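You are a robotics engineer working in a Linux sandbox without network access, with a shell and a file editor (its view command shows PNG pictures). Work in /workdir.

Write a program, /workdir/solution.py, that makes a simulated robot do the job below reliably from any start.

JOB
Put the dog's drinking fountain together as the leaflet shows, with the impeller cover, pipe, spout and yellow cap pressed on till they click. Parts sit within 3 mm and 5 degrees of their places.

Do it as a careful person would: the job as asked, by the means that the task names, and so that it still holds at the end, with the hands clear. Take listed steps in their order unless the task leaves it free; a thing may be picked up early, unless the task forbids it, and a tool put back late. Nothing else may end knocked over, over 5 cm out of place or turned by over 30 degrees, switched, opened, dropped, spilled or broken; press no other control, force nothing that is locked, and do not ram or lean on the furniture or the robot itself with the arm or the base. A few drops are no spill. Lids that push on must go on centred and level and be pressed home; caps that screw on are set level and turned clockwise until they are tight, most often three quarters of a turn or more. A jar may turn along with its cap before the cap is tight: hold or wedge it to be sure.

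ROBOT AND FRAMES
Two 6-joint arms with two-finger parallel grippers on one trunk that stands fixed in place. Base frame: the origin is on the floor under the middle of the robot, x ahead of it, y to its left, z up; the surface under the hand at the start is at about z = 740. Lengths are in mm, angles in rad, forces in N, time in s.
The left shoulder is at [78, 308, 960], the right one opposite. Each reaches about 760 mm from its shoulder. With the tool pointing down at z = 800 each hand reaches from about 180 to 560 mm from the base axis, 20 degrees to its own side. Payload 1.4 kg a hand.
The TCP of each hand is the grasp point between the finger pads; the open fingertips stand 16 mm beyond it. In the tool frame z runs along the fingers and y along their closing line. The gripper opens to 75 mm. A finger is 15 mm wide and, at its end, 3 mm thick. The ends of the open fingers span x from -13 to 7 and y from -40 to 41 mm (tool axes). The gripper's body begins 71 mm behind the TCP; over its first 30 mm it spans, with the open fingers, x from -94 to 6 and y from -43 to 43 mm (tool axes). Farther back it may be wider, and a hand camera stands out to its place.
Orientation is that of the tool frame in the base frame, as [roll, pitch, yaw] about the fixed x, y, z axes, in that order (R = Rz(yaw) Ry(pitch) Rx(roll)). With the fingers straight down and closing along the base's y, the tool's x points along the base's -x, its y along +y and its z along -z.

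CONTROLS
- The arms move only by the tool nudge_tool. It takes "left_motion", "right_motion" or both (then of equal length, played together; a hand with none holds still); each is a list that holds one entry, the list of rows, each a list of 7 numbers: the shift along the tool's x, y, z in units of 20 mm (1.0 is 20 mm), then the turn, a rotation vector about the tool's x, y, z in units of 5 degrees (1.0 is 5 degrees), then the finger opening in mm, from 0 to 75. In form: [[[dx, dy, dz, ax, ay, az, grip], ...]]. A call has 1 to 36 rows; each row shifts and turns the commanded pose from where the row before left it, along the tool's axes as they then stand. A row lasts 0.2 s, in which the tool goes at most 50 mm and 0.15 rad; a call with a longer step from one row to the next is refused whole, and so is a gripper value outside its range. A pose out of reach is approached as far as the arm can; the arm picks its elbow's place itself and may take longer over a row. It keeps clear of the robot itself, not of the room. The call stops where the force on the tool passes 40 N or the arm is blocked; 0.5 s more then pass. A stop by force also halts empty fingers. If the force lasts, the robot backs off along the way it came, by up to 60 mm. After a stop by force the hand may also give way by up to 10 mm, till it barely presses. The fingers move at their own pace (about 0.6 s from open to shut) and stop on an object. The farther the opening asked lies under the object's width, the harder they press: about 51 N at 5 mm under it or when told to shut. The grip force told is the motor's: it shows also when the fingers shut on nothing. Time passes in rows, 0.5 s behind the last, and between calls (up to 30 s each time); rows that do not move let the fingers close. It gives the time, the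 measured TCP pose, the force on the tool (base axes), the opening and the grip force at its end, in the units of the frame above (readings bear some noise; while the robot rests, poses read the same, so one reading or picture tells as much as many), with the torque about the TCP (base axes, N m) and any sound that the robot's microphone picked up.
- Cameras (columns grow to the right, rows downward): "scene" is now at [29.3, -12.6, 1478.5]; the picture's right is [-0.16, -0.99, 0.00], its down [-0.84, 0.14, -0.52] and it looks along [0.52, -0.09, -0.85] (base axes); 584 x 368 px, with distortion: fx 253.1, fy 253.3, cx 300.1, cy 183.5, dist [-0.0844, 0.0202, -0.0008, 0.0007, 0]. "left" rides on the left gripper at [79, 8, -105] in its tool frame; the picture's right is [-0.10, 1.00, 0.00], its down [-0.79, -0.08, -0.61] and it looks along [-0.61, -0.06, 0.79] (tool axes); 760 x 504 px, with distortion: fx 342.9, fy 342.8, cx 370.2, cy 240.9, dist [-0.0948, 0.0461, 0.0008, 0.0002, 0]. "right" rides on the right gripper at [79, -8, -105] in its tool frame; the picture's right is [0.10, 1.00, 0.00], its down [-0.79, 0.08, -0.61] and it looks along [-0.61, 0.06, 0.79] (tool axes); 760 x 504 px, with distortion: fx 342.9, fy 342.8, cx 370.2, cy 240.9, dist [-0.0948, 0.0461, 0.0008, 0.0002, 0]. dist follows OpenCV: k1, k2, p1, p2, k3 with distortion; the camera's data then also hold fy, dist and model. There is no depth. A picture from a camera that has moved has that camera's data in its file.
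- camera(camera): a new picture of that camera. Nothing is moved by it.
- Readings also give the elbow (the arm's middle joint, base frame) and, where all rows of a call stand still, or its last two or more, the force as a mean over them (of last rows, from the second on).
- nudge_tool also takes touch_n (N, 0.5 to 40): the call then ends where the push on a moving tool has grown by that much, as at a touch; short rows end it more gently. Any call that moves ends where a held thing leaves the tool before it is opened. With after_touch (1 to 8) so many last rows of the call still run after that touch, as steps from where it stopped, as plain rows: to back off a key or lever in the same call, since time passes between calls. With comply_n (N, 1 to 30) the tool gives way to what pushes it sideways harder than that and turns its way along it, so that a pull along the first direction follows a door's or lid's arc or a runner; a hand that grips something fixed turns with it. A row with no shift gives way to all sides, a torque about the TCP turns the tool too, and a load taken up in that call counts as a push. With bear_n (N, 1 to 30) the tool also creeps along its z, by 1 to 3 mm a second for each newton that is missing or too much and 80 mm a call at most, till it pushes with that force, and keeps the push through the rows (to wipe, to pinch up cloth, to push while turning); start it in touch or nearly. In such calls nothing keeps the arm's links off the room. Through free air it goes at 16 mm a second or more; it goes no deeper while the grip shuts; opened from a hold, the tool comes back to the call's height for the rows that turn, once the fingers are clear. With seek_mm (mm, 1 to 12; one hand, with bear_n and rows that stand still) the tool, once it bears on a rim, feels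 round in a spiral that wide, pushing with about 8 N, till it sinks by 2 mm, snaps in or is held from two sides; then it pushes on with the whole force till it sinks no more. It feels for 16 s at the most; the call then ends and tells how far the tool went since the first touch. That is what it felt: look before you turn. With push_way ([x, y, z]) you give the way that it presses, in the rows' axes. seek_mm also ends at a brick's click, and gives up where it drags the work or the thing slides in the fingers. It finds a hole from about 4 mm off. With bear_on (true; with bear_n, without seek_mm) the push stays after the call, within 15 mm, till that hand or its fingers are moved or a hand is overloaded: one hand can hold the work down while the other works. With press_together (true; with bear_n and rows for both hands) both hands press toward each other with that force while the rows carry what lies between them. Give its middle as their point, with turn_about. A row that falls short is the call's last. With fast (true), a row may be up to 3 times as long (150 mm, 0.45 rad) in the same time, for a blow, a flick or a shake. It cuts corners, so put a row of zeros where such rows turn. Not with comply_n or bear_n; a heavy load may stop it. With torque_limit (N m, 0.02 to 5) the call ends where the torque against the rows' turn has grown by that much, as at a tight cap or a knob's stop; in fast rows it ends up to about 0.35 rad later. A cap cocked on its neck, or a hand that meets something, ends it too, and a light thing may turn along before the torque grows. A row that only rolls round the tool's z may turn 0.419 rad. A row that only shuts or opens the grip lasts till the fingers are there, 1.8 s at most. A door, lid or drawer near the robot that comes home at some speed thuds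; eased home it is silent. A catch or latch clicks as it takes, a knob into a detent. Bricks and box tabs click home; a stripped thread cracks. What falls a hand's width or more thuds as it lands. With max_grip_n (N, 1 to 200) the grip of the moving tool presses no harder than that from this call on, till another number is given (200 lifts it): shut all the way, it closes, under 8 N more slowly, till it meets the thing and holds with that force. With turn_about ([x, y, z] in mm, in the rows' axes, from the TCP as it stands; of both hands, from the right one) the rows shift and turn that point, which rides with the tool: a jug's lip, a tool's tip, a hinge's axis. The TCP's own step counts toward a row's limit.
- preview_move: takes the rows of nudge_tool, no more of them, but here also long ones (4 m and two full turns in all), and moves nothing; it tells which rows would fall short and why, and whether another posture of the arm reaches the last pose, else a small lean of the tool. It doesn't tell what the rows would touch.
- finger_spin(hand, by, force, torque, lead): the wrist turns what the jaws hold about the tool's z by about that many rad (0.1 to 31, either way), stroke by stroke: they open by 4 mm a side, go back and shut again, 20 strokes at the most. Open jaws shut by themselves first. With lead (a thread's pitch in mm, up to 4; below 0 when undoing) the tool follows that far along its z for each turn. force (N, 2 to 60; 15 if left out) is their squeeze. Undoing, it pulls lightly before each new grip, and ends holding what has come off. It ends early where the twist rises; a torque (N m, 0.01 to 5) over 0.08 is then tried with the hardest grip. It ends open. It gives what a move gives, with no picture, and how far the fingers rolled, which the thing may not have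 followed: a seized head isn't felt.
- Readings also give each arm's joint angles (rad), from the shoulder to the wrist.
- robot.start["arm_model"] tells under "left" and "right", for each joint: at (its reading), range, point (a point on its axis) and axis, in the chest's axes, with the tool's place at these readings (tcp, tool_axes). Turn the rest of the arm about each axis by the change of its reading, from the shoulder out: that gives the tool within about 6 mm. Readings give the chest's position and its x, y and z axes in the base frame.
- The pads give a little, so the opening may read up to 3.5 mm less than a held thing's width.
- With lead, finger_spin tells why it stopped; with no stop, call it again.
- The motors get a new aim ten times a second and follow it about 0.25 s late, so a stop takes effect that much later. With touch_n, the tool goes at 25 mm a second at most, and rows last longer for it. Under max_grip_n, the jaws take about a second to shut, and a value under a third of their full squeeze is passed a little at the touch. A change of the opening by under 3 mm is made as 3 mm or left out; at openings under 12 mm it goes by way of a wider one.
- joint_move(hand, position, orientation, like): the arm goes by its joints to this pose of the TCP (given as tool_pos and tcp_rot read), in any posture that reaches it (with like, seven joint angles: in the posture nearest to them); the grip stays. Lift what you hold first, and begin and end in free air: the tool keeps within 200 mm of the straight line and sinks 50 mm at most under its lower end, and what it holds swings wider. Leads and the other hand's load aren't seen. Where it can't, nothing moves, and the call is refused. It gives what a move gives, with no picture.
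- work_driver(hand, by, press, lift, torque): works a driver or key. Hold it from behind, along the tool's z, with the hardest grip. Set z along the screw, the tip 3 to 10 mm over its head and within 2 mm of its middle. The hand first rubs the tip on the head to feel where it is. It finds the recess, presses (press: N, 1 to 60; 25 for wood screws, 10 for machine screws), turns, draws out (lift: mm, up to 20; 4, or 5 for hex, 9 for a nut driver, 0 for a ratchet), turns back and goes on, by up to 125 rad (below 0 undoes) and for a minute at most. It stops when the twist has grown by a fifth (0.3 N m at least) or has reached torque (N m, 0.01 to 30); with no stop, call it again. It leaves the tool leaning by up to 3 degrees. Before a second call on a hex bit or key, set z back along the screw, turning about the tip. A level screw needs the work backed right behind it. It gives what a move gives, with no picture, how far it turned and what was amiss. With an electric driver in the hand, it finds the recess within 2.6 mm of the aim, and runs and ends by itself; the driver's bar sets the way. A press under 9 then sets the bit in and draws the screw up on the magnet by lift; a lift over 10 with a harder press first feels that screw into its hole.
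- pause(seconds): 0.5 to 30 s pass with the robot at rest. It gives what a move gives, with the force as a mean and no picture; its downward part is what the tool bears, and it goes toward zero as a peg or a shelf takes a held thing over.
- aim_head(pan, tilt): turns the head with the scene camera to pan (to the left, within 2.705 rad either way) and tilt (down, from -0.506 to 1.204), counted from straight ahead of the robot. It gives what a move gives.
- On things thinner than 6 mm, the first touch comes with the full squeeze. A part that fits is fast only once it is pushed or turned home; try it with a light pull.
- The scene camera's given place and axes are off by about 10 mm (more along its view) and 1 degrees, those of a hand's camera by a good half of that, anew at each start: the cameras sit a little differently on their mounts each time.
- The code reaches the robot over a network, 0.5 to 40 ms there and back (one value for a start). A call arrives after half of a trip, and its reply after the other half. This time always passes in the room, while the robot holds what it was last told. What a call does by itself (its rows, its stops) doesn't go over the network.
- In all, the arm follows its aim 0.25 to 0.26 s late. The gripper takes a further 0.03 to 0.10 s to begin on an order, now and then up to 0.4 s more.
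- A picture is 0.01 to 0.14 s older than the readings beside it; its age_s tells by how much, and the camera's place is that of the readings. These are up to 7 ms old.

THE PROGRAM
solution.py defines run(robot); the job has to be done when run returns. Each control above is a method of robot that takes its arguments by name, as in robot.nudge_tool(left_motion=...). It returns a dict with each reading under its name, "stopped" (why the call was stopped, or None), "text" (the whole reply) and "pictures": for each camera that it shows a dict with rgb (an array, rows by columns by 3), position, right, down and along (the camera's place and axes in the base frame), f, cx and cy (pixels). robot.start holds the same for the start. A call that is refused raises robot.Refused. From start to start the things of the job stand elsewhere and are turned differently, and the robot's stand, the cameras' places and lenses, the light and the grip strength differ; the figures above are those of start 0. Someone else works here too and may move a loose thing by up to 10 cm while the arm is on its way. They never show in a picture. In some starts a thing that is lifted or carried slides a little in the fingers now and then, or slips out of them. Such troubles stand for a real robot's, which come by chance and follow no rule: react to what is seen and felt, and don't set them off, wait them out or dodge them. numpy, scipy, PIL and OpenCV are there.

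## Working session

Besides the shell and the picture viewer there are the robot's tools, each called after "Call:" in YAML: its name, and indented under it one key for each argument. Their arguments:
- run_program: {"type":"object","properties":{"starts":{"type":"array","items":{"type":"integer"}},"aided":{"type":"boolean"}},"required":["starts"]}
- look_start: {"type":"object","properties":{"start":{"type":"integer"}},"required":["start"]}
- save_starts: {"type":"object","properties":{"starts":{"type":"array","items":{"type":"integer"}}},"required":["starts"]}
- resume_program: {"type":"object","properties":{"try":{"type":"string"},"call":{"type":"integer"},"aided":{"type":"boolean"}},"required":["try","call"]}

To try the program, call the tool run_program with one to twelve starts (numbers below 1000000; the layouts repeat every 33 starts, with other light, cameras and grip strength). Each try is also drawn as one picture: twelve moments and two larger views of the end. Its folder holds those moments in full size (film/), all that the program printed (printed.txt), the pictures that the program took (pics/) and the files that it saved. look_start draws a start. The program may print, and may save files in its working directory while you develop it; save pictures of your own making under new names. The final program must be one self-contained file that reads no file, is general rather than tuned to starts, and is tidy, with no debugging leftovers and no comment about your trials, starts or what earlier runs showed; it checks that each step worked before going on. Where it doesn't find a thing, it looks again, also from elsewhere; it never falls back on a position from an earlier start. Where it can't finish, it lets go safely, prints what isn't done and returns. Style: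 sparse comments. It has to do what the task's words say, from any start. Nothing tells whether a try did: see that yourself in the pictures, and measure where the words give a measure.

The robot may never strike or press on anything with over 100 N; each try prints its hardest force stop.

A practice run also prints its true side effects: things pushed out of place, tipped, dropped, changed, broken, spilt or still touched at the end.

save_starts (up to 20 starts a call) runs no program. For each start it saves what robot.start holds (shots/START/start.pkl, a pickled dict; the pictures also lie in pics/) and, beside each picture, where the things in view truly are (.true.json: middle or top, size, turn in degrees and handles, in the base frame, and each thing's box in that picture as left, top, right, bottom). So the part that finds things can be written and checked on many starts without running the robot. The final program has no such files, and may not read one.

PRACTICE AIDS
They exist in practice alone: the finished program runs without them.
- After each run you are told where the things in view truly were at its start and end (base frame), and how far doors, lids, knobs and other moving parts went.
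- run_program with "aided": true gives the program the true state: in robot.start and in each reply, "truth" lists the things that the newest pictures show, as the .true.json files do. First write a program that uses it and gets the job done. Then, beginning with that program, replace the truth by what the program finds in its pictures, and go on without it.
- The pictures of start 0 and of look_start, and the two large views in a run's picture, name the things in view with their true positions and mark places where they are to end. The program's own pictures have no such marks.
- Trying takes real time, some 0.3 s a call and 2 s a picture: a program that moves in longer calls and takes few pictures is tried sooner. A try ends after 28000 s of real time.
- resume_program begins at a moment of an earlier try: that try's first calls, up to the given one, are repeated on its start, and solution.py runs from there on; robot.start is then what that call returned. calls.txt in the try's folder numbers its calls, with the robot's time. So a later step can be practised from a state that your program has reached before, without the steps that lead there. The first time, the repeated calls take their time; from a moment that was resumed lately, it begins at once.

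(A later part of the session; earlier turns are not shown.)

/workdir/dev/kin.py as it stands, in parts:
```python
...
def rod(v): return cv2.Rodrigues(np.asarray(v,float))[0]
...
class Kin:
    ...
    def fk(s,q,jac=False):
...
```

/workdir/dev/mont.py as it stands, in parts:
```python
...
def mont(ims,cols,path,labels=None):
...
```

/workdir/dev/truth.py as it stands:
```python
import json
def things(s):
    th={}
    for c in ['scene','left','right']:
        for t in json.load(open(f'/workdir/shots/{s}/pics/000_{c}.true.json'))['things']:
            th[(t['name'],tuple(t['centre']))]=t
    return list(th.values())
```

```bash
cd /workdir; cat dev/ba.py; cat dev/ba2.py; cat dev/t5.py; cat dev/t8.py
```

```text
import sys;sys.path.insert(0,'/workdir/dev')
from shapes1 import *
from mont import *
from truth import things
np.set_printoptions(suppress=True,precision=2,linewidth=200)
def gmask(L,h):
    g=np.array([l['pic']['rgb'].max(2) for l in L if l['cam']==h])
    m=(np.percentile(g,85,axis=0)<125).astype(np.uint8)
    m=cv2.morphologyEx(m,cv2.MORPH_OPEN,np.ones((3,3)));m=cv2.morphologyEx(m,cv2.MORPH_CLOSE,np.ones((9,9)))
    n,lab=cv2.connectedComponents(m);m=(lab==lab[-5,380]).astype(np.uint8)
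    return cv2.dilate(m,np.ones((9,9)))
def coarse(v,B):
    C=[v.contour(b,B,5) for b in B];u=np.vstack([c[1] for c in C]);n=np.vstack([c[2] for c in C])
    im=cv2.GaussianBlur(v.im,(0,0),1.5);gx=cv2.Sobel(im,-1,1,0)/8;gy=cv2.Sobel(im,-1,0,1)/8
    Y=v.rays(u);best=(-1,0)
    def sc(w):
        q=v.pix(Y@rod(w));ok=v.free(q);i=np.clip(np.rint(q).astype(int),0,[759,503])
        g=np.linalg.norm(gx[i[:,1],i[:,0]]*n[:,:1]+gy[i[:,1],i[:,0]]*n[:,1:],axis=1)
        return (ok*g/(g+4)).sum()
    for a in np.arange(-5,5.1,.4):
        for b in np.arange(-4,4.1,.4):
            for c in(-2,0,2):
                w=np.radians([a,b,c]);s=sc(w)
                if s>best[0]:best=(s,w)
    v.T[:3,:3]=v.T[:3,:3]@rod(best[1])
def camfit(v,B,sigs=(6,4,3,2,1.5,1,1)):
    for sig in sigs:
        O=[]
        for b in B:
            E,u,n=v.contour(b,B)
            if len(E):O.append((app(b.T,E[:,:3]),u,n,E[:,6],*v.edges(u,n,int(2.5*sig+1))))
        X,u,n,w0,off,g=[np.concatenate(x) for x in zip(*O)]
        for it in range(4):
            d,w=assign(off-((v.proj(X)-u)*n).sum(1)[:,None],g,sig);w=w*w0
            G=-v.grad(X,n);Jm=np.c_[G,np.cross(X-v.T[:3,3],G)]
            H=Jm.T@(Jm*w[:,None])+np.diag([.5]*3+[100]*3)*sig
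            x=np.linalg.solve(H,Jm.T@(w*d));v.T=frame(rod(x[3:])@v.T[:3,:3],v.T[:3,3]+x[:3])
    return w.mean()
if __name__=='__main__':
    L=pickle.load(open('runs/007_start17/log.pkl','rb'))['log'][:-1]
    S=shapes();B=[]
    for t in things(17):
        if t['name'] in S:
            c=t['centre']
            if t['name']=='impeller cover':c=[381,216]
            B.append(Body(t['name'],S[t['name']],frame(rod([0,0,np.radians(t['yaw'])]),[c[0],c[1],t['foot_top_z'][0]])))
    M={h:gmask(L,h) for h in('left','right')};out=[]
    for i,l in enumerate(L):
        v=View(l['pic']);v.mask=M[l['cam']]
        Bv=[b for b in B if not(b.name=='impeller cover' and i<12)]
        coarse(v,Bv);q=camfit(v,Bv);D=inv(v.T0)@v.T
        print(i,l['cam'],round(q,2),D[:3,3],np.degrees(rotvec(D[:3,:3])))
        out.append(v.T)
    pickle.dump(out,open('out/poses17.pkl','wb'))
from ba import *
def fullba(V,Bof,B,S,sigs,free=None,fixed=(),p0=None,pr=1.0,maxd=330):
    idx={};n=0
    for v in V: idx[v]=n;n+=6
    for b in B: idx[b]=n;n+=6
    for name,sh in S.items():
        for l in sh:
            if id(l.P) not in idx: idx[id(l.P)]=n;n+=2*len(l.P)
            idx[l]=n;n+=1
    T0={b:b.T.copy() for b in B}
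    for sig in sigs:
        H=np.eye(n)*1e-3;g_=np.zeros(n);stat={}
        for v in V:
            Bv=Bof(v)
            for b in Bv:
                dist=np.linalg.norm(b.T[:3,3]-v.T[:3,3])
                E,u,nn=v.contour(b,Bv)
                if not len(E):continue
                X=app(b.T,E[:,:3]);off,g=v.edges(u,nn,int(2.5*sig+1))
                d,w=assign(off,g,sig);q=w.copy();w=w*E[:,6]*0.3
                G=v.grad(X,nn);Jm=np.zeros((len(E),n))
                Jm[:,idx[v]:idx[v]+6]=-np.c_[G,np.cross(X-v.T[:3,3],G)]
                Jm[:,idx[b]:idx[b]+6]=np.c_[G,np.cross(X-b.T[:3,3],G)]
                Gl=G@b.T[:3,:3]
                if dist<maxd:
                  for k,e in enumerate(E):
                    l=b.shape[int(e[10])];i=int(e[7]);f=e[8];rad=unit(e[:2]-l.at[:2]);gr=np.array([Gl[k,:2]@rad,Gl[k,2]]);o=idx[id(l.P)]
                    Jm[k,o+2*i:o+2*i+2]+=(1-f)*gr;j=(i+1)%len(l.P);Jm[k,o+2*j:o+2*j+2]+=f*gr
                    if l.at[0]:Jm[k,idx[l]]=Gl[k,0]
                    stat.setdefault((b.name,int(e[10]),i,'side' if f>0 else 'sil' if e[9] else 'crease'),[]).append((d[k],q[k]))
                else: w=w*0.3
                c=np.flatnonzero(abs(Jm).sum(0));Jc=Jm[:,c]
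                H[np.ix_(c,c)]+=Jc.T@(Jc*w[:,None]);g_[c]+=Jc.T@(w*d)
        for v in V: o=idx[v];H[o:o+6,o:o+6]+=np.diag([.1]*3+[10]*3)
        for b in B:
            o=idx[b];W=np.array([10,10,1e4,1e7,1e7,10.]) if b not in(free or()) else np.array([.1,.1,.1,10,10,10]);H[o:o+6,o:o+6]+=np.diag(W)
            if b not in(free or()): g_[o:o+3]+=W[:3]*(T0[b][:3,3]-b.T[:3,3])
        for name,sh in S.items():
            for l in sh:
                o=idx[id(l.P)];H[idx[l],idx[l]]+=1
                for i,p in enumerate(l.P):
                    for c in(0,1):
                        k=o+2*i+c;H[k,k]+=pr
                        if p[c]==0 or name in fixed or (name,i,c) in fixed:H[k,k]+=1e6
                        j=(i+1)%len(l.P)
                        if abs(l.P[j,c]-p[c])<1e-2:
                            k2=o+2*j+c;H[k,k]+=1e6;H[k2,k2]+=1e6;H[k,k2]-=1e6;H[k2,k]-=1e6
        x=np.linalg.solve(H,g_)
        for o in [*V,*B]:
            k=idx[o];o.T=frame(rod(x[k+3:k+6])@o.T[:3,:3],o.T[:3,3]+x[k:k+3])
        done=set()
        for sh in S.values():
            for l in sh:
                o=idx[id(l.P)]
                if o not in done:l.P[:,:2]+=x[o:o+2*len(l.P)].reshape(-1,2)*(l.P[:,:2]!=0);done.add(o)
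                l.at[0]+=x[idx[l]]
            for l in sh:l.prep()
    return stat
def report(S,stat):
    for name,sh in S.items():
        for j,l in enumerate(sh[:2]):
            print(name,l.at[0].round(2) or '',' '.join('(%.2f,%.2f)'%tuple(p[:2]) for p in l.P))
            print('     ',' '.join('%d%s:%.2f/%.2f/%.2f'%(k[2],k[3][:3],np.average(a[:,0],weights=a[:,1]+1e-9),np.sqrt(np.average(a[:,0]**2,weights=a[:,1]+1e-9)),a[:,1].mean()) for k in sorted(stat) if k[:2]==(name,j) for a in [np.array(stat[k])] if len(a)>30))
def load17(S):
    L=pickle.load(open('runs/007_start17/log.pkl','rb'))['log'][:-1];B=[]
    for t in things(17):
        if t['name'] in S:
            c=t['centre']
            if t['name']=='impeller cover':c=[381,216]
            B.append(Body(t['name'],S[t['name']],frame(rod([0,0,np.radians(t['yaw'])]),[c[0],c[1],t['foot_top_z'][0]])))
    M={h:gmask(L,h) for h in('left','right')};V=[]
    for i,(l,T) in enumerate(zip(L,pickle.load(open('out/poses17.pkl','rb')))):
        v=View(l['pic']);v.mask=M[l['cam']];v.T=T;v.i=i;v.l=l;V.append(v)
    return V,B,lambda v:[b for b in B if not(b.name=='impeller cover' and v.i<12)]
def crops(V,Bof,sel,size=450,cols=4,path='out/a.png',only=True):
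    ims=[]
    for i,name,mm in sel:
        v=V[i];Bv=Bof(v);b=min([b for b in Bv if name in b.name],key=lambda b:np.linalg.norm(v.proj(b.T[:3,3])-[380,200]))
        c=app(b.T,np.array([0,0,b.shape[0].P[:,1].max()/2]));u=v.proj(c);s=mm*v.f[0]/app(inv(v.T),c)[2]
        ims.append(draw(v,Bv,size/2/s,(u[0]-s,u[1]-s,u[0]+s,u[1]+s)))
    mont(ims,cols,path,[s[0] for s in sel])
if __name__=='__main__':
    S=shapes();S['filter plate'][2].P=S['filter plate'][1].P
    V,B,Bof=load17(S)
    st=fullba(V,Bof,B,S,[3,3,2,2,2,1.5,1.5,1.2,1,1,1,.8,.8])
    report(S,st)
    for b in B:print(b.name,b.T[:3,3])
    pickle.dump([v.T for v in V],open('out/poses17.pkl','wb'))
    crops(V,Bof,[(1,'basin',110),(2,'basin',40),(5,'basin',120),(37,'basin',130),(7,'motor',30),(11,'impeller',22),(20,'cover',25),(19,'carbon',28),(14,'plate',100),(15,'plate',40),(41,'dish',110),(43,'dish',30),(47,'dome',33),(51,'cap',17),(39,'ring',35),(31,'pipe',45)])
from ba import *
def tool(r,h): return frame(Rot.from_euler('xyz',r[h+'_tcp_rot']).as_matrix(),r[h+'_tool_pos'])
OUT=np.array([(7,2.5,14),(7,5.2,0),(7,7.6,-13),(7,12.6,-24.6),(7,18.6,-40),(7,23.8,-52)])
INN=np.array([(-2,0,14.6),(-15.5,0.1,2.2),(-25.3,.65,-8.6),(-35.1,1.3,-19),(-45,1.9,-30)])
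TIP=np.array([(7,0.3,16),(7,1.8,16)])
def samples(P,n=6):
    f=(np.arange(n)+.5)/n
    X=np.vstack([a+f[:,None]*(b-a) for a,b in zip(P,P[1:])]);t=np.repeat(np.diff(P,axis=0),n,0)
    return X,t
def pts(w):
    Xs=[];ts=[];sg=[];ids=[]
    for s in(1,-1):
        for k,(P,pol) in enumerate(((OUT,1),(INN,-1),(TIP,-1))):
            X,t=samples((P+[0,w/2,0])*[1,s,1],6 if k<2 else 3);Xs.append(X);ts.append(t);ids+=[k]*len(X)
    return np.vstack(Xs),np.vstack(ts),np.array(ids)
def mount(VW,M0):
    M=M0.copy();v=VW[0][0];X,t,ids=pts(VW[0][1]);v.T=M
    u=v.proj(X);tt=unit(v.proj(X+.01*t)-u);n=np.c_[tt[:,1],-tt[:,0]]
    im=cv2.GaussianBlur(v.im,(0,0),2).mean(2);gx=cv2.Sobel(im,-1,1,0)/8;gy=cv2.Sobel(im,-1,0,1)/8
    best=(-1,0)
    for d in np.mgrid[-12:12.1:1,-12:12.1:1,-12:12.1:2].reshape(3,-1).T@M0[:3,:3].T:
        i=np.rint(v.proj(X-d)).astype(int);g=abs(gx[i[:,1],i[:,0]]*n[:,0]+gy[i[:,1],i[:,0]]*n[:,1]);s=(g/(g+5)).sum()
        if s>best[0]:best=(s,d)
    M[:3,3]+=best[1]
    for sig in(3,2,1.5,1,.8,.8):
        H=np.diag([1/25]*3+[1e4]*3);b=-H@np.r_[M[:3,3]-M0[:3,3],rotvec(M[:3,:3]@M0[:3,:3].T)];res=[]
        for v,w in VW:
            v.T=M;X,t,ids=pts(w);u=v.proj(X);tt=unit(v.proj(X+.01*t)-u);n=np.c_[tt[:,1],-tt[:,0]]
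            d,q=assign(*v.edges(u,n,int(2.5*sig+1)),sig,10);G=-v.grad(X,n);Jm=np.c_[G,np.cross(X-M[:3,3],G)]
            H=H+Jm.T@(Jm*q[:,None]);b=b+Jm.T@(q*d);res.append((d,q))
        x=np.linalg.solve(H,b);M=frame(rod(x[3:])@M[:3,:3],M[:3,3]+x[:3])
    return M,res
if __name__=='__main__':
  for h in('left','right'):
    A=[];R=[]
    for s in range(33):
        st=pickle.load(open(f'shots/{s}/start.pkl','rb'));v=View(st['pictures'][h]);M0=inv(tool(st,h))@v.T
        M,res=mount([(v,st[h+'_width'])],M0);d,q=res[0];R.append(d)
        A.append(np.r_[M[:3,3]-M0[:3,3],np.degrees(rotvec(M[:3,:3]@M0[:3,:3].T)),q.mean(),np.sqrt(np.average(d*d,weights=q)),v.f[0]])
    A=np.array(A);print(h,A[:5],A[17],'mean',A.mean(0),'std',A.std(0),'min',A.min(0),'max',A.max(0),sep='\n');print(np.median(R,0).round(1))
    L=pickle.load(open('runs/008_start17/log.pkl','rb'))['log']
    M,res=mount([(View(l['pic']),l['r'][h+'_width']) for l in L[:10] if l['cam']==h],M0)
    print(np.r_[M[:3,3]-M0[:3,3],np.degrees(rotvec(M[:3,:3]@M0[:3,:3].T))])
from ba2 import *
S=shapes();S['filter plate'][2].P=S['filter plate'][1].P
V,B,Bof=load17(S)
cov=[b for b in B if 'cover' in b.name][0];cov0=Body(cov.name,cov.shape,frame(np.eye(3),[434,237,749]));B2=B+[cov0]
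def sup(v,b):
    E,u,n=v.contour(b,[b])
    return assign(*v.edges(u,n,5),2)[1].mean() if len(E)>10 else 0
print([(v.i,round(sup(v,cov0),2),round(sup(v,cov),2)) for v in V[:32]])
Bof=lambda v:[b for b in B2 if b is not(cov if v.i<25 else cov0)]
fixed={(n,i,1) for n,sh in S.items() for i,p in enumerate(sh[0].P) if p[1]==sh[0].P[:,1].max()}|{('filter plate',3,0)}
fixed|={('filter plate',i,1) for i in()}
st=fullba(V,Bof,B2,S,[2,2,1.5,1.5,1.2,1,1,1,.8,.8,.7,.7],fixed=fixed,pr=3)
report(S,st)
pickle.dump([v.T for v in V],open('out/poses17.pkl','wb'))
pickle.dump((S,[b.T for b in B2]),open('out/S17.pkl','wb'))
def evid(b,r0,r1,z0,z1,at=np.zeros(3),px=16):
    r,z=np.meshgrid(np.arange(r0,r1,.25),np.arange(z1,z0,-.25));acc=np.zeros(r.shape);cnt=np.zeros(r.shape)+3
    for v in V:
        if np.linalg.norm(v.T[:3,3]-b.T[:3,3])>300:continue
        gx=cv2.Sobel(v.im,-1,1,0)/8;gy=cv2.Sobel(v.im,-1,0,1)/8
        for ph in np.arange(0,6.28,.13):
            X=app(b.T,at+np.stack([r*np.cos(ph),r*np.sin(ph),z],-1));u=v.proj(X);m=u.astype(np.float32)
            t=unit(v.proj(X[::len(X)//2][1,len(X[0])//2]+.01*b.T[:3,:3]@[-np.sin(ph),np.cos(ph),0])-u[::len(X)//2][1,len(X[0])//2])
            g=np.linalg.norm(cv2.remap(gx,m,None,1)*t[1]-cv2.remap(gy,m,None,1)*t[0],axis=2);ok=v.free(u)
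            acc+=ok*g/(g+4);cnt+=ok
    e=acc/cnt;e=(e-e.min())/(e.max()-e.min());im=cv2.applyColorMap((e*255).astype(np.uint8),cv2.COLORMAP_VIRIDIS)[...,::-1]
    im=cv2.resize(im,None,fx=px/4,fy=px/4,interpolation=cv2.INTER_CUBIC)
    for l in b.shape:
        if np.allclose(l.at,at):cv2.polylines(im,[np.c_[(l.P[:,0]-r0+.125)*px,(z1-l.P[:,1]+.125)*px].astype(np.int32)],True,(255,0,0),1,cv2.LINE_AA)
    return im
N={b.name.split()[-1]:b for b in B}
mont([evid(N['basin'],76,101,76,101),evid(N['basin'],74,99,52,77),evid(N['basin'],12,37,-3,22),evid(N['plate'],76,101,-10,15),evid(N['plate'],3,28,0,27),evid(N['plate'],10,35,-6,19,S['filter plate'][1].at),evid(N['dish'],78,103,-5,20),evid(N['dish'],3,28,2,29)],4,'out/a.png')
```

View /workdir/start0/pics/000_scene.png

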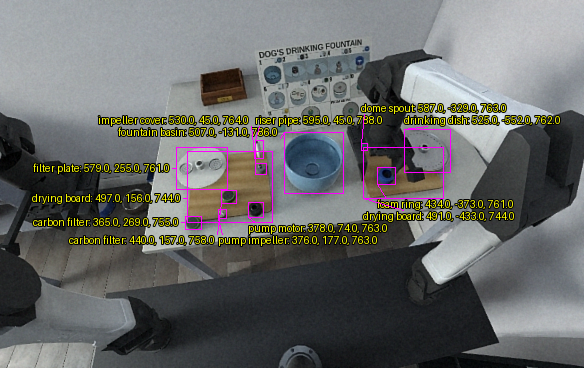

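View /workdir/out/leaf2.png

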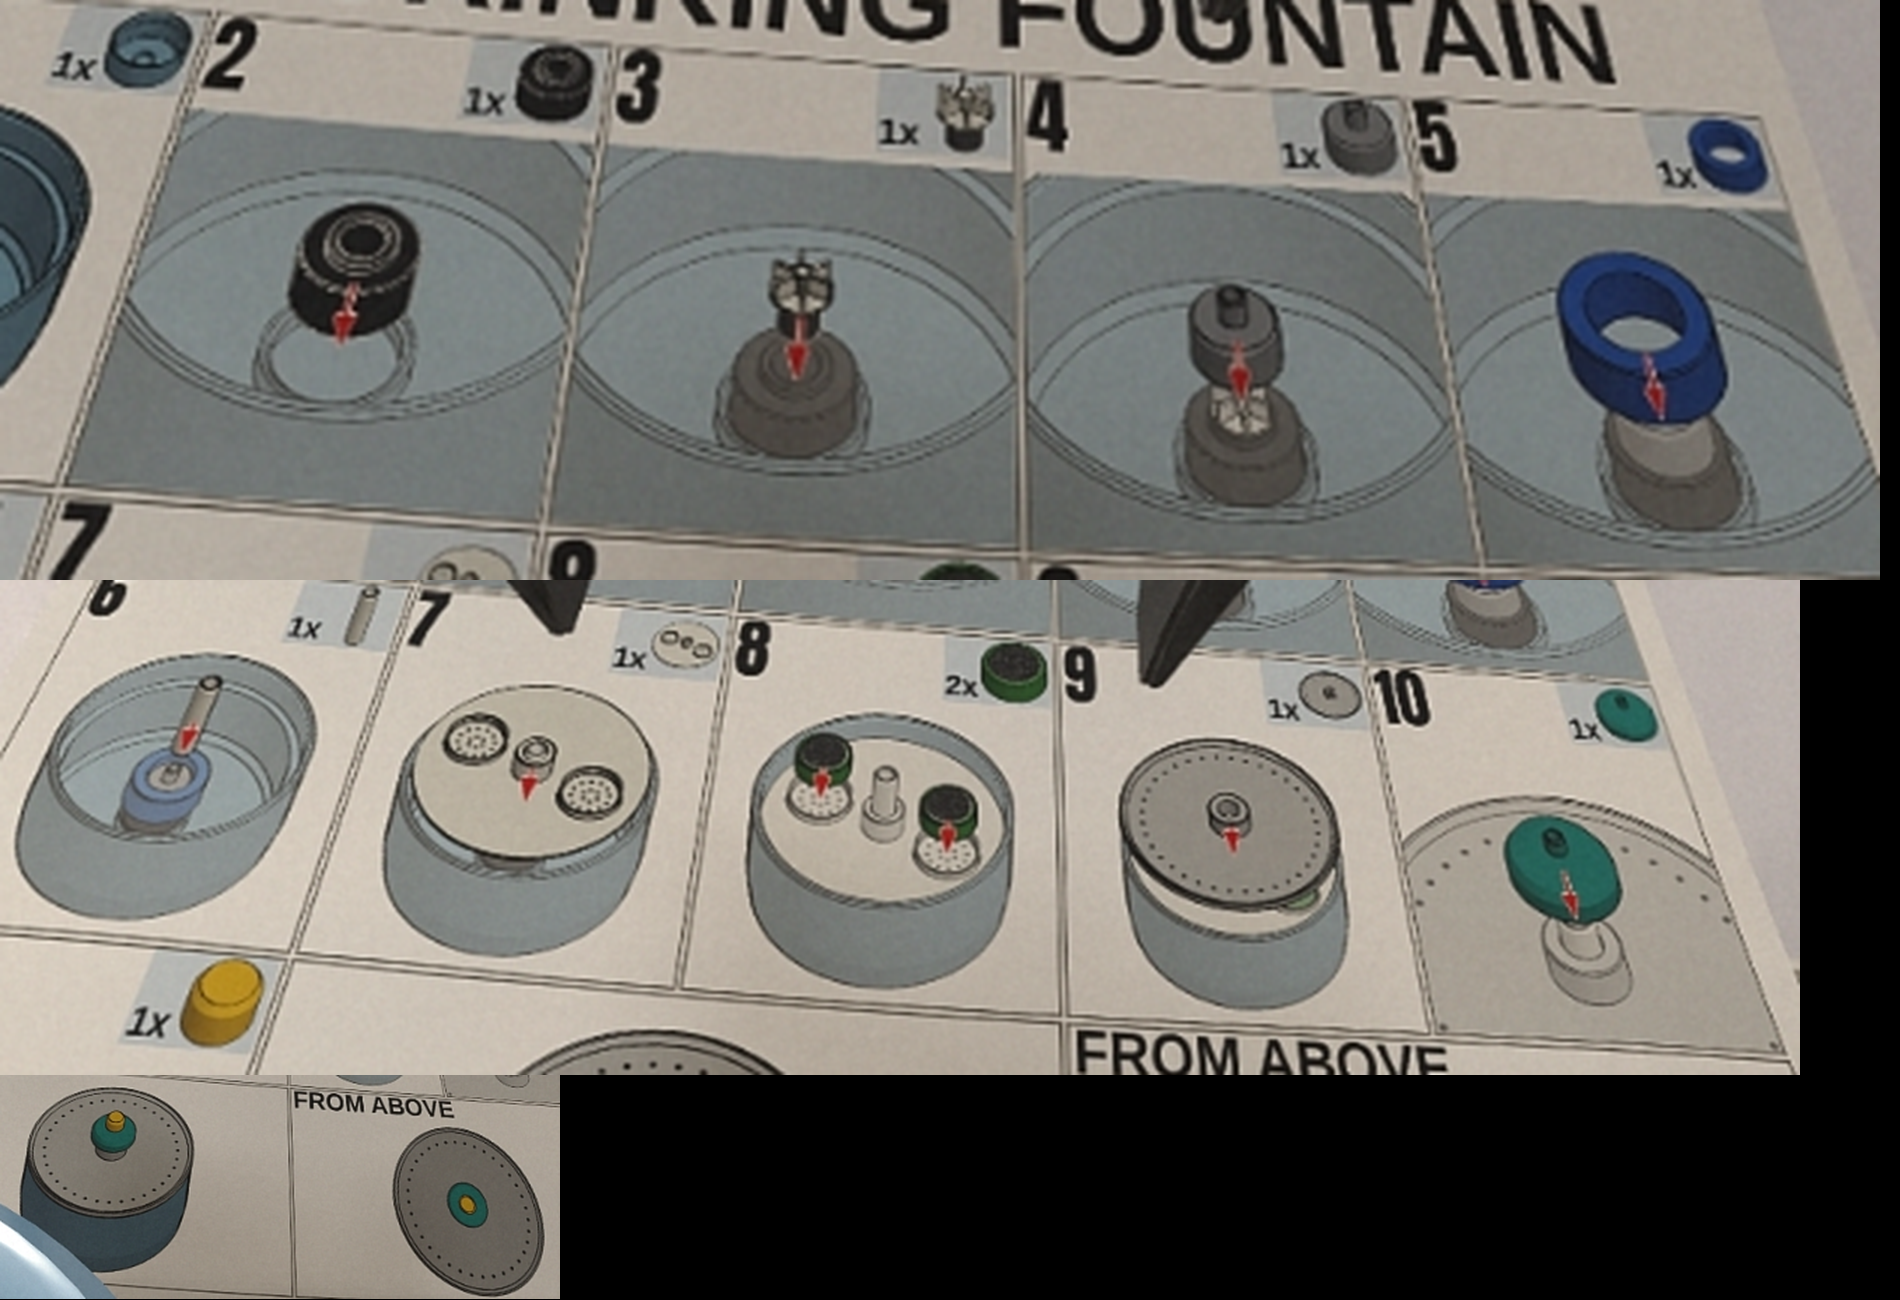

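```bash
cd /workdir; cat dev/mont.py; python - <<'E'
import sys;sys.path.insert(0,'dev')
import pickle,numpy as np
from mont import mont
L=pickle.load(open('runs/007_start17/log.pkl','rb'))['log']
st=pickle.load(open('shots/0/start.pkl','rb'))
ims=[st['pictures']['left']['rgb'],st['pictures']['right']['rgb']]+[L[i]['pic']['rgb'] for i in (1,2,7,20)]
mont([np.ascontiguousarray(i[::-1,::-1]) for i in ims],2,'out/a.png')
S,T=pickle.load(open('out/S17.pkl','rb'))
for n,sh in S.items():
    for l in sh[:2]: print(n,l.at,np.round(l.P,1).tolist())
E
cat shots/0/pics/000_scene.true.json | head -c 1500
```

```text
import pickle,sys,numpy as np,cv2
def mont(ims,cols,path,labels=None):
    h=max(i.shape[0] for i in ims);w=max(i.shape[1] for i in ims)
    rows=-(-len(ims)//cols);W=np.zeros((rows*h,cols*w,3),np.uint8)
    for k,i in enumerate(ims):
        i=np.ascontiguousarray(i).copy()
        if labels: cv2.putText(i,str(labels[k]),(3,14),0,0.5,(255,255,0),1)
        W[k//cols*h:k//cols*h+i.shape[0],k%cols*w:k%cols*w+i.shape[1]]=i
    cv2.imwrite(path,W[:,:,::-1])
fountain basin [0. 0. 0.] [[0.0, 0.0, 0.0, 0.0], [86.0, 0.0, 0.0, 0.0], [87.6, 3.0, 0.0, 1.0], [90.1, 6.0, 0.0, 1.0], [94.0, 31.6, 0.0, 1.0], [95.7, 77.4, 0.0, 1.0], [95.7, 90.0, 0.0, 1.0], [94.4, 92.0, 1.0, 1.0], [91.4, 92.0, 1.0, 1.0], [89.9, 65.9, 1.0, 1.0], [82.9, 65.9, 1.0, 1.0], [80.0, 12.0, 0.0, 0.0], [76.0, 9.6, 0.0, 0.0], [26.0, 9.6, 0.5, 1.0], [26.0, 12.4, 1.0, 1.0], [23.6, 12.4, 1.0, 1.0], [22.9, 6.8, 1.0, 1.0], [0.0, 6.8, 0.0, 0.0]]
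pump motor [0. 0. 0.] [[0.0, 0.0, 0.0, 0.0], [19.9, 0.0, 0.0, 1.0], [20.3, 0.4, 1.0, 1.0], [20.3, 23.7, 1.0, 1.0], [12.4, 23.7, 1.0, 1.0], [12.4, 26.0, 0.0, 1.0], [11.5, 28.0, 1.0, 1.0], [8.9, 28.0, 1.0, 1.0], [8.9, 10.0, 0.0, 0.0], [0.0, 10.0, 0.0, 0.0]]
pump impeller [0. 0. 0.] [[0.0, 0.0, 0.0, 0.0], [6.5, 0.0, 0.0, 1.0], [7.2, 0.6, 1.0, 1.0], [7.2, 18.1, 0.0, 1.0], [11.1, 18.1, 1.0, 1.0], [11.1, 20.0, 0.0, 1.0], [10.5, 19.6, 0.0, 0.0], [10.5, 28.0, 0.0, 0.0], [0.0, 28.0, 0.0, 0.0]]
impeller cover [0. 0. 0.] [[13.0, 0.0, 0.0, 0.0], [16.0, 0.0, 0.0, 0.0], [16.7, -0.3, 1.0, 1.0], [16.7, 18.4, 1.0, 1.0], [15.1, 18.9, 0.0, 1.0], [5.3, 18.9, 1.0, 1.0], [5.3, 29.9, 0.0, 1.0], [3.2, 31.0, 1.0, 1.0], [3.2, 31.0, 1.0, 1.0], [3.2, 17.0, 0.0, 0.0], [13.0, 17.0, 0.0, 0.0]]
foam ring [0. 0. 0.] [[17.7, 1.8, 1.0, 1.0], [19.0, 0.0, 0.0, 0.0], [27.1, 0.0, 0.0, 1.0], [27.9, 0.9, 1.0, 1.0], [27.9, 22.9, 1.0, 1.0], [27.0, 24.0, 0.0, 1.0], [17.7, 24.0, 1.0, 1.0]]
riser pipe [0. 0. 0.] [[6.7, 0.0, 1.0, 1.0], [8.2, 0.0, 0.0, 1.0], [8.8, -0.1, 1.0, 1.0], [8.8, 75.1, 0.0, 1.0], [7.0, 77.0, 1.0, 1.0], [6.7, 77.0, 1.0, 1.0]]
filter plate [0. 0. 0.] [[9.6, 2.3, 1.0, 1.0], [12.0, 0.0, 0.0, 0.0], [88.0, 0.0, 0.0, 0.0], [89.0, 3.3, 0.0, 1.0], [89.0, 3.8, 1.0, 1.0], [15.0, 3.8, 1.0, 1.0], [15.0, 22.8, 0.0, 1.0], [14.0, 24.0, 1.0, 1.0], [9.6, 24.0, 1.0, 1.0]]
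filter plate [51.95147615  0.          0.        ] [[21.5, 3.5, 0.0, 0.0], [24.4, 3.5, 0.5, 1.0], [24.4, 9.4, 1.0, 1.0], [22.7, 9.4, 1.0, 1.0], [21.5, 7.7, 1.0, 1.0]]
carbon filter [0. 0. 0.] [[0.0, 0.0, 0.0, 0.0], [20.0, 0.0, 0.0, 1.0], [20.9, 1.0, 1.0, 1.0], [20.9, 16.7, 1.0, 1.0], [19.5, 18.0, 0.0, 1.0], [17.4, 18.0, 1.0, 1.0], [0.0, 18.0, 0.0, 0.0]]
drinking dish [0. 0. 0.] [[9.8, 6.9, 1.0, 1.0], [12.0, 0.0, 0.0, 0.0], [90.0, 0.0, 0.0, 0.0], [97.1, 5.9, 0.0, 1.0], [97.1, 11.9, 1.0, 1.0], [93.0, 11.9, 0.0, 0.0], [90.0, 8.2, 0.0, 0.0], [17.9, 8.2, 1.0, 1.0], [17.9, 24.6, 1.0, 1.0], [17.1, 26.0, 0.0, 1.0], [9.8, 26.0, 1.0, 1.0]]
dome spout [0. 0. 0.] [[0.0, 0.0, 0.0, 0.0], [24.6, 0.0, 0.0, 1.0], [25.8, 0.7, 1.0, 1.0], [25.8, 10.3, 0.0, 1.0], [23.7, 14.8, 0.0, 1.0], [21.8, 16.0, 0.0, 1.0], [14.6, 19.5, 0.0, 1.0], [4.8, 19.9, 1.0, 1.0], [4.8, 26.5, 0.0, 1.0], [2.9, 28.0, 1.0, 1.0], [2.9, 28.0, 1.0, 1.0], [2.9, 19.0, 0.0, 0.0], [0.0, 19.0, 0.0, 0.0]]
spout cap [0. 0. 0.] [[0.0, 0.0, 0.0, 0.0], [9.9, 0.0, 0.0, 1.0], [10.9, 0.7, 1.0, 1.0], [10.9, 11.8, 0.0, 1.0], [9.0, 16.0, 1.0, 1.0], [0.0, 16.0, 0.0, 0.0]]
{"time_s": 0.0, "things": [{"name": "fountain basin", "centre": [507.0, -131.0, 786.0], "size": [192.0, 192.0, 92.0], "yaw": 164.0, "tilt": 0, "foot_top_z": [740.0, 832.0], "box": [284, 132, 343, 193]}, {"name": "pump motor", "centre": [378.0, 74.0, 763.0], "size": [42.0, 42.0, 28.0], "yaw": 5.0, "tilt": 0, "foot_top_z": [749.0, 777.0], "box": [248, 202, 263, 217]}, {"name": "pump impeller", "centre": [376.0, 177.0, 763.0], "size": [22.0, 22.0, 29.0], "yaw": 167.0, "tilt": 0, "foot_top_z": [749.0, 778.0], "box": [218, 209, 226, 218]}, {"name": "foam ring", "centre": [434.0, -373.0, 761.0], "size": [56.0, 56.0, 24.0], "yaw": -26.0, "tilt": 0, "foot_top_z": [749.0, 773.0],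 "box": [377, 167, 395, 184]}, {"name": "filter plate", "centre": [579.0, 255.0, 761.0], "size": [178.0, 178.0, 24.0], "yaw": -89.0, "tilt": 0, "foot_top_z": [749.0, 773.0], "box": [176, 147, 227, 189]}, {"name": "carbon filter", "centre": [365.0, 269.0, 755.0], "size": [42.0, 42.0, 18.0], "yaw": -129.0, "tilt": 21, "foot_top_z": [736.0, 774.0], "box": [185, 216, 201, 229]}, {"name": "carbon filter", "centre": [440.0, 157.0, 758.0], "size": [42.0, 42.0, 18.0], "yaw": -91.0, "tilt": 0, "foot_top_z": [749.0, 767.0], "box": [221, 190, 236, 203]}, {"name": "drinking dish", "centre": [525.0, -552.0, 762.0], "size": [194.0, 194.0, 26.0], "yaw": -17.0, "tilt": 0, "foot_top_z": [749.0, 775.0], "box": [404, 129, 450, 172]}, {"name": "impeller cover", "centre": [530.0, 45.0, 764.0], "size": [34.0, 34.0, 31.0], "yaw": -9
```

View /workdir/out/a.png

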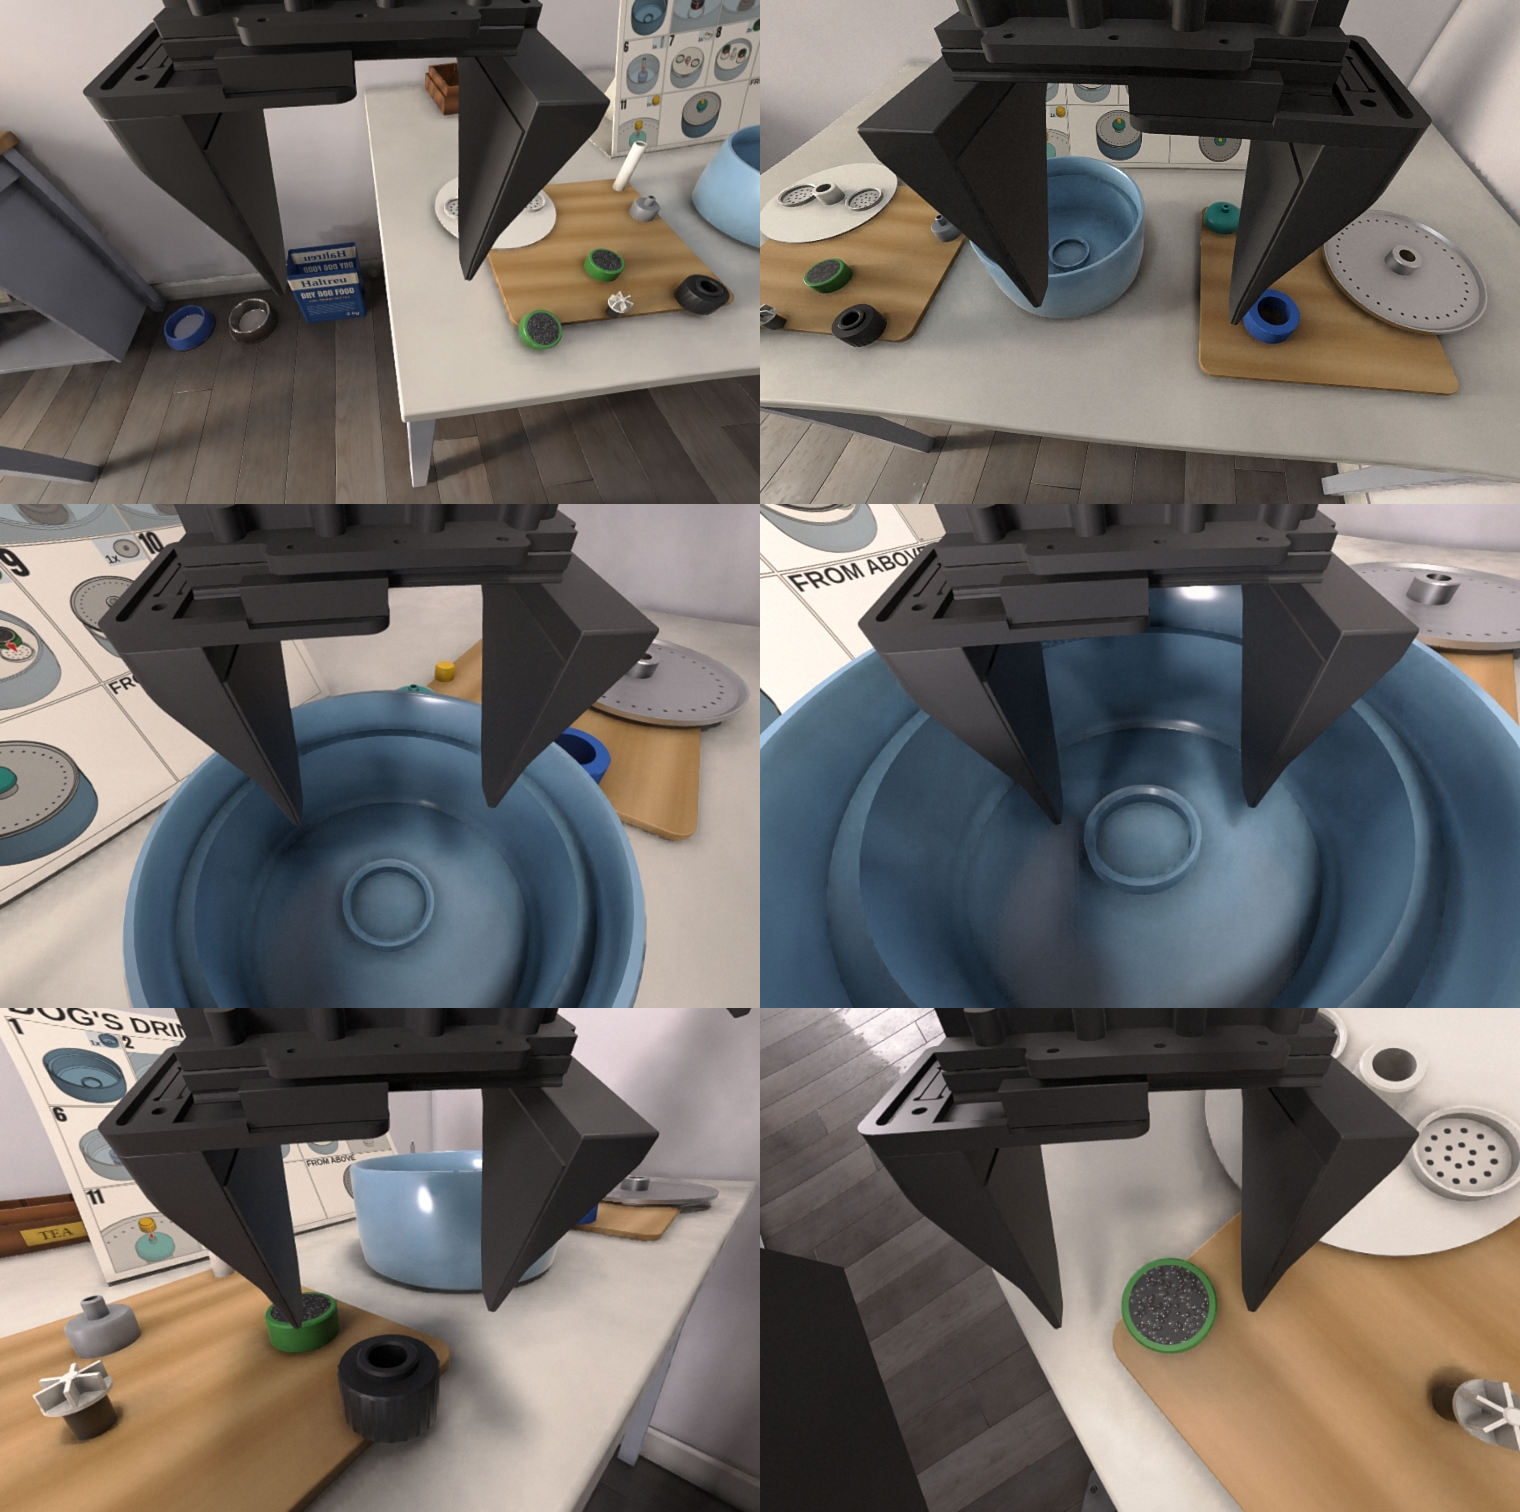

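```bash
cd /workdir; cat dev/e4.py; python - <<'E'
import sys;sys.path.insert(0,'dev')
import pickle,numpy as np
np.set_printoptions(suppress=True,precision=3,linewidth=200)
from kin import *
from truth import things
for s in (0,5):
  st=pickle.load(open(f'shots/{s}/start.pkl','rb'))
  for h in('left','right'):
    k=Kin(st,h)
    # axes at zero
    R=np.eye(3);t=np.zeros(3);q=np.zeros(6);out=[]
    for i in range(6):
        out.append(np.r_[R@k.ax[i],R@k.pt[i]+t,k.lim[i],k.at[i]])
        Ri=rod(k.ax[i]*(q[i]-k.at[i]));t=t+R@(k.pt[i]-Ri@k.pt[i]);R=R@Ri
    print(h);print(np.array(out));print(k.fk(q))
for s in range(33):
    T=things(s);b=[t for t in T if t['name']=='fountain basin'][0]['centre']
    print(s,b[:2],[(t['name'][:7],int(t['centre'][0]-b[0]),int(t['centre'][1]-b[1]),int(t['yaw'])) for t in T if t['name'] in('drying board',) or 'leaf' in t['name'] or 'pipe' in t['name']])
print({t['name']:t['size'] for s in range(33) for t in things(s)})
E
```

```text
def run(robot):
    b=Bot2(robot);h='right';rng=np.random.default_rng(0);k=b.kin[h];rec=[]
    def note(tag):
        rec.append((tag,b.cmd[h],{k:v for k,v in b.r.items() if k not in('pictures','truth')}))
    p=np.array([420,-60,880.]);R=orient(0.6,0.2)
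    b.to(h,p,R);note('go')
    for i in range(70):
        s=rng.choice([0.5,1,2,4,10]);b.to(h,p+rng.normal(size=3)*s,rod(rng.normal(size=3)*s*0.003)@R,nmin=rng.choice([1,3]));note('r')
    for rep in range(3):
        b.to(h,p+[0,0,30],R,nmin=3);note('up')
        for i in range(8): b.to(h,p+[0,0,26-4*i],R,nmin=2);note('dn')
    b.to(h,[420,-300,880],orient(0,0.1),g=0)
    b.to(h,[420,-300,785]);note('pre')
    def show(t):
        r=b.r;print(t,r['time_s'],r[h+'_tool_pos'],np.degrees(r[h+'_tcp_rot']),r[h+'_ft_force'],r['stopped'],[ (k,v) for k,v in r.items() if not k.startswith(('left_','right','chest','head')) and k not in('text','pictures','truth','time_s','stopped')])
    show('pre')
    b.rel(h,[0,0,-30],n=10,touch_n=5);show('touch5')
    b.rel(h,[0,0,0],n=3);show('still')
    for i in range(8):
        b.rel(h,[0,0,-3],n=1,hold=3);show('push')
    b.rel(h,[0,0,10],n=2,hold=3);show('up10')
    b.rel(h,[0,0,10],n=2,hold=3);show('up10')
    b.rel(h,[0,0,10],n=2,hold=3);show('up10')
    b.rel(h,[0,0,-30],n=10,touch_n=3);show('touch3')
    b.rel(h,[0,0,0],n=15,bear_n=10,push_way=[0,0,1]);show('bear10')
    b.rel(h,[0,0,0],n=3);show('still')
    b.rel(h,[0,0,0],n=15,bear_n=28);show('bear28')
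    b.rel(h,[0,0,0],n=3);show('still')
    b.rel(h,[0,0,0],n=15,bear_n=28,comply_n=2);show('bear28 comply')
    b.rel(h,[0,0,0],n=3);show('still')
    b.rel(h,[0,0,10],n=2,hold=3);show('up10')
    b.rel(h,[0,0,-30],n=10,touch_n=25);show('touch25')
    b.rel(h,[0,0,0],n=3);show('still')
    b.rel(h,[0,0,30],n=2,hold=3);show('up30')
    pickle.dump((robot.start,rec),open('rec.pkl','wb'))
left
[[   0.       0.      -1.      59.98   300.024  919.      -2.583    3.019   -0.431]
 [  -0.       1.       0.      79.983  299.967  959.9     -1.536    2.059    0.097]
 [  -0.       1.       0.      79.994  299.995 1223.939    0.035    3.054    1.684]
 [  -0.       1.      -0.      20.094  299.964 1468.879   -1.536    1.536    1.353]
 [  -1.      -0.       0.     -19.468  300.005 1542.864    0.035    3.107    1.59 ]
 [  -0.       1.       0.      20.104  264.792 1542.873   -2.059    2.059   -0.424]]
(array([  64.15 ,  133.72 , 1542.817]), array([[ 1.,  0.,  0.],
       [ 0., -0., -1.],
       [-0.,  1., -0.]]))
right
[[   0.       0.       1.      60.22  -299.976  919.      -2.583    3.019    0.191]
 [  -0.       1.       0.      80.185 -299.953  959.9     -1.536    2.059    0.108]
 [  -0.       1.      -0.      80.224 -299.938 1223.934    0.035    3.054    1.69 ]
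 [  -0.       1.      -0.      20.27  -299.941 1468.898   -1.536    1.536    1.34 ]
 [   1.       0.      -0.     -19.246 -299.997 1542.858    0.035    3.107    1.564]
 [  -0.       1.       0.      20.249 -264.643 1542.821   -2.059    2.059    0.19 ]]
(array([  64.165, -133.645, 1542.843]), array([[ 1., -0., -0.],
       [ 0.,  0.,  1.],
       [-0., -1.,  0.]]))
left
[[   0.       0.      -1.      60.08   300.224  919.1     -2.583    3.019   -0.49 ]
 [  -0.       1.       0.      80.121  300.191  960.      -1.536    2.059    0.092]
 [  -0.       1.      -0.      80.123  300.22  1224.008    0.035    3.054    1.625]
 [  -0.       1.      -0.      20.129  300.192 1468.948   -1.536    1.536    1.412]
 [  -1.      -0.       0.     -19.407  300.221 1542.965    0.035    3.107    1.581]
 [  -0.       1.      -0.      20.108  264.936 1542.925   -2.059    2.059   -0.488]]
(array([  64.209,  133.922, 1542.954]), array([[ 1.,  0.,  0.],
       [ 0., -0., -1.],
       [-0.,  1., -0.]]))
right
[[   0.       0.       1.      60.32  -299.776  919.1     -2.583    3.019    0.495]
 [  -0.       1.       0.      80.32  -299.772  960.      -1.536    2.059    0.193]
 [  -0.       1.       0.      80.329 -299.796 1223.987    0.035    3.054    1.596]
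 [  -0.       1.      -0.      20.289 -299.782 1468.885   -1.536    1.536    1.349]
 [   1.       0.       0.     -19.301 -299.753 1542.958    0.035    3.107    1.565]
 [  -0.       1.       0.      20.213 -264.513 1543.049   -2.059    2.059    0.494]]
(array([  64.208, -133.442, 1543.045]), array([[ 1.,  0., -0.],
       [ 0.,  0.,  1.],
       [ 0., -1.,  0.]]))
0 [507.0, -131.0] [('riser p', 88, 176, -91), ('drying ', -16, -302, -91), ('drying ', -10, 287, -91)]
1 [516.0, -87.0] [('riser p', 55, 182, -92), ('drying ', -41, 295, -92), ('drying ', -36, -288, -89)]
2 [405.0, -82.0] [('riser p', 134, 172, -90), ('drying ', 64, -326, -92), ('drying ', 34, 282, -90)]
3 [479.0, -80.0] [('riser p', 134, 209, -84), ('drying ', -4, -322, -86), ('drying ', 22, 307, -84)]
4 [486.0, 32.0] [('riser p', 58, 170, -92), ('drying ', -39, 282, -92), ('drying ', -58, -356, -96)]
5 [502.0, -106.0] [('riser p', 49, 197, -92), ('drying ', -77, -288, -92), ('drying ', -46, 312, -92)]
6 [487.0, -74.0] [('riser p', 117, 157, -93), ('drying ', 17, -293, -85), ('drying ', 24, 273, -93)]
7 [440.0, -65.0] [('riser p', 35, 139, -91), ('drying ', -62, 252, -91), ('drying ', -51, -305, -90), ('leaflet', 239, -20, -90)]
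8 [438.0, -145.0] [('riser p', 104, 231, -102), ('drying ', 29, 360, -102), ('drying ', 1, -282, -90)]
9 [404.0, -129.0] [('riser p', 151, 199, -83), ('drying ', 39, 296, -83), ('drying ', 46, -336, -93)]
10 [498.0, -131.0] [('riser p', 38, 200, -86), ('drying ', -69, 304, -86)]
11 [464.0, -137.0] [('riser p', 26, 196, -84), ('drying ', -85, 295, -84), ('drying ', -71, -286, -90), ('leaflet', 221, -26, -91)]
12 [468.0, -39.0] [('riser p', 69, 195, -88), ('drying ', -34, 302, -88), ('drying ', -14, -294, -85)]
13 [491.0, -123.0] [('riser p', 67, 156, -92), ('drying ', -29, 270, -92), ('drying ', -41, -317, -104)]
14 [556.0, -75.0] [('riser p', 29, 172, -90), ('drying ', -70, 283, -90), ('drying ', -55, -315, -70)]
15 [513.0, -201.0] [('riser p', 126, 191, -90), ('drying ', 26, -269, -90)]
16 [359.0, -27.0] [('riser p', 155, 188, -79), ('drying ', 36, 278, -79), ('drying ', 0, -305, -84), ('leaflet', 296, 18, -90)]
17 [383.0, -41.0] [('riser p', 112, 187, -82), ('drying ', -3, 281, -82), ('drying ', -7, -280, -87), ('leaflet', 288, 65, -90)]
18 [442.0, -99.0] [('riser p', 162, 239, -89), ('drying ', 47, -271, -90), ('drying ', 60, 347, -89)]
19 [451.0, -82.0] [('riser p', 36, 173, -91), ('drying ', -62, 285, -91), ('drying ', -75, -293, -106), ('leaflet', 243, -11, -88)]
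20 [396.0, 11.0] [('riser p', 138, 196, -82), ('drying ', 24, 291, -82), ('drying ', 37, -288, -95)]
21 [530.0, -78.0] [('riser p', 54, 166, -91), ('drying ', -45, 277, -91), ('drying ', -55, -317, -85)]
22 [382.0, -36.0] [('riser p', 107, 176, -90), ('drying ', 7, 286, -90), ('drying ', 6, -292, -89), ('leaflet', 302, -16, -93)]
23 [411.0, -34.0] [('riser p', 163, 211, -84), ('drying ', 52, 310, -84), ('drying ', 22, -302, -90)]
24 [408.0, -91.0] [('riser p', 106, 189, -89), ('drying ', 4, 297, -89), ('drying ', -9, -332, -74), ('leaflet', 294, 10, -90)]
25 [451.0, -70.0] [('riser p', 127, 193, -83), ('drying ', 15, 291, -83), ('drying ', 44, -310, -85)]
26 [468.0, -157.0] [('riser p', 77, 218, -86), ('drying ', -29, 322, -86), ('drying ', -16, -269, -93)]
27 [375.0, -40.0] [('riser p', 130, 197, -86), ('drying ', 22, 299, -86), ('drying ', 16, -298, -89), ('leaflet', 295, -18, -86)]
28 [451.0, -71.0] [('riser p', 36, 165, -91), ('drying ', -49, -305, -84), ('drying ', -62, 276, -91), ('leaflet', 233, -21, -93)]
29 [383.0, -25.0] [('riser p', 122, 178, -86), ('drying ', 15, 282, -86), ('drying ', 34, -298, -91)]
30 [449.0, -93.0] [('riser p', 134, 196, -89), ('drying ', 31, 304, -89), ('drying ', 56, -283, -87)]
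31 [468.0, -38.0] [('riser p', 87, 211, -84), ('drying ', -34, -291, -90), ('drying ', -24, 310, -84)]
32 [457.0, -111.0] [('riser p', 132, 183, -88), ('drying ', 54, -272, -89), ('drying ', 28, 289, -88)]
{'fountain basin': [192.0, 192.0, 92.0], 'pump motor': [42.0, 42.0, 28.0], 'pump impeller': [22.0, 22.0, 29.0], 'foam ring': [56.0, 56.0, 24.0], 'filter plate': [178.0, 178.0, 24.0], 'carbon filter': [42.0, 42.0, 18.0], 'drinking dish': [194.0, 194.0, 26.0], 'impeller cover': [34.0, 34.0, 31.0], 'riser pipe': [18.0, 17.0, 77.0], 'dome spout': [52.0, 52.0, 28.0], 'drying board': [270.0, 250.0, 9.0], 'spout cap': [22.0, 22.0, 16.0], 'leaflet': [420.0, 193.0, 265.0]}
```

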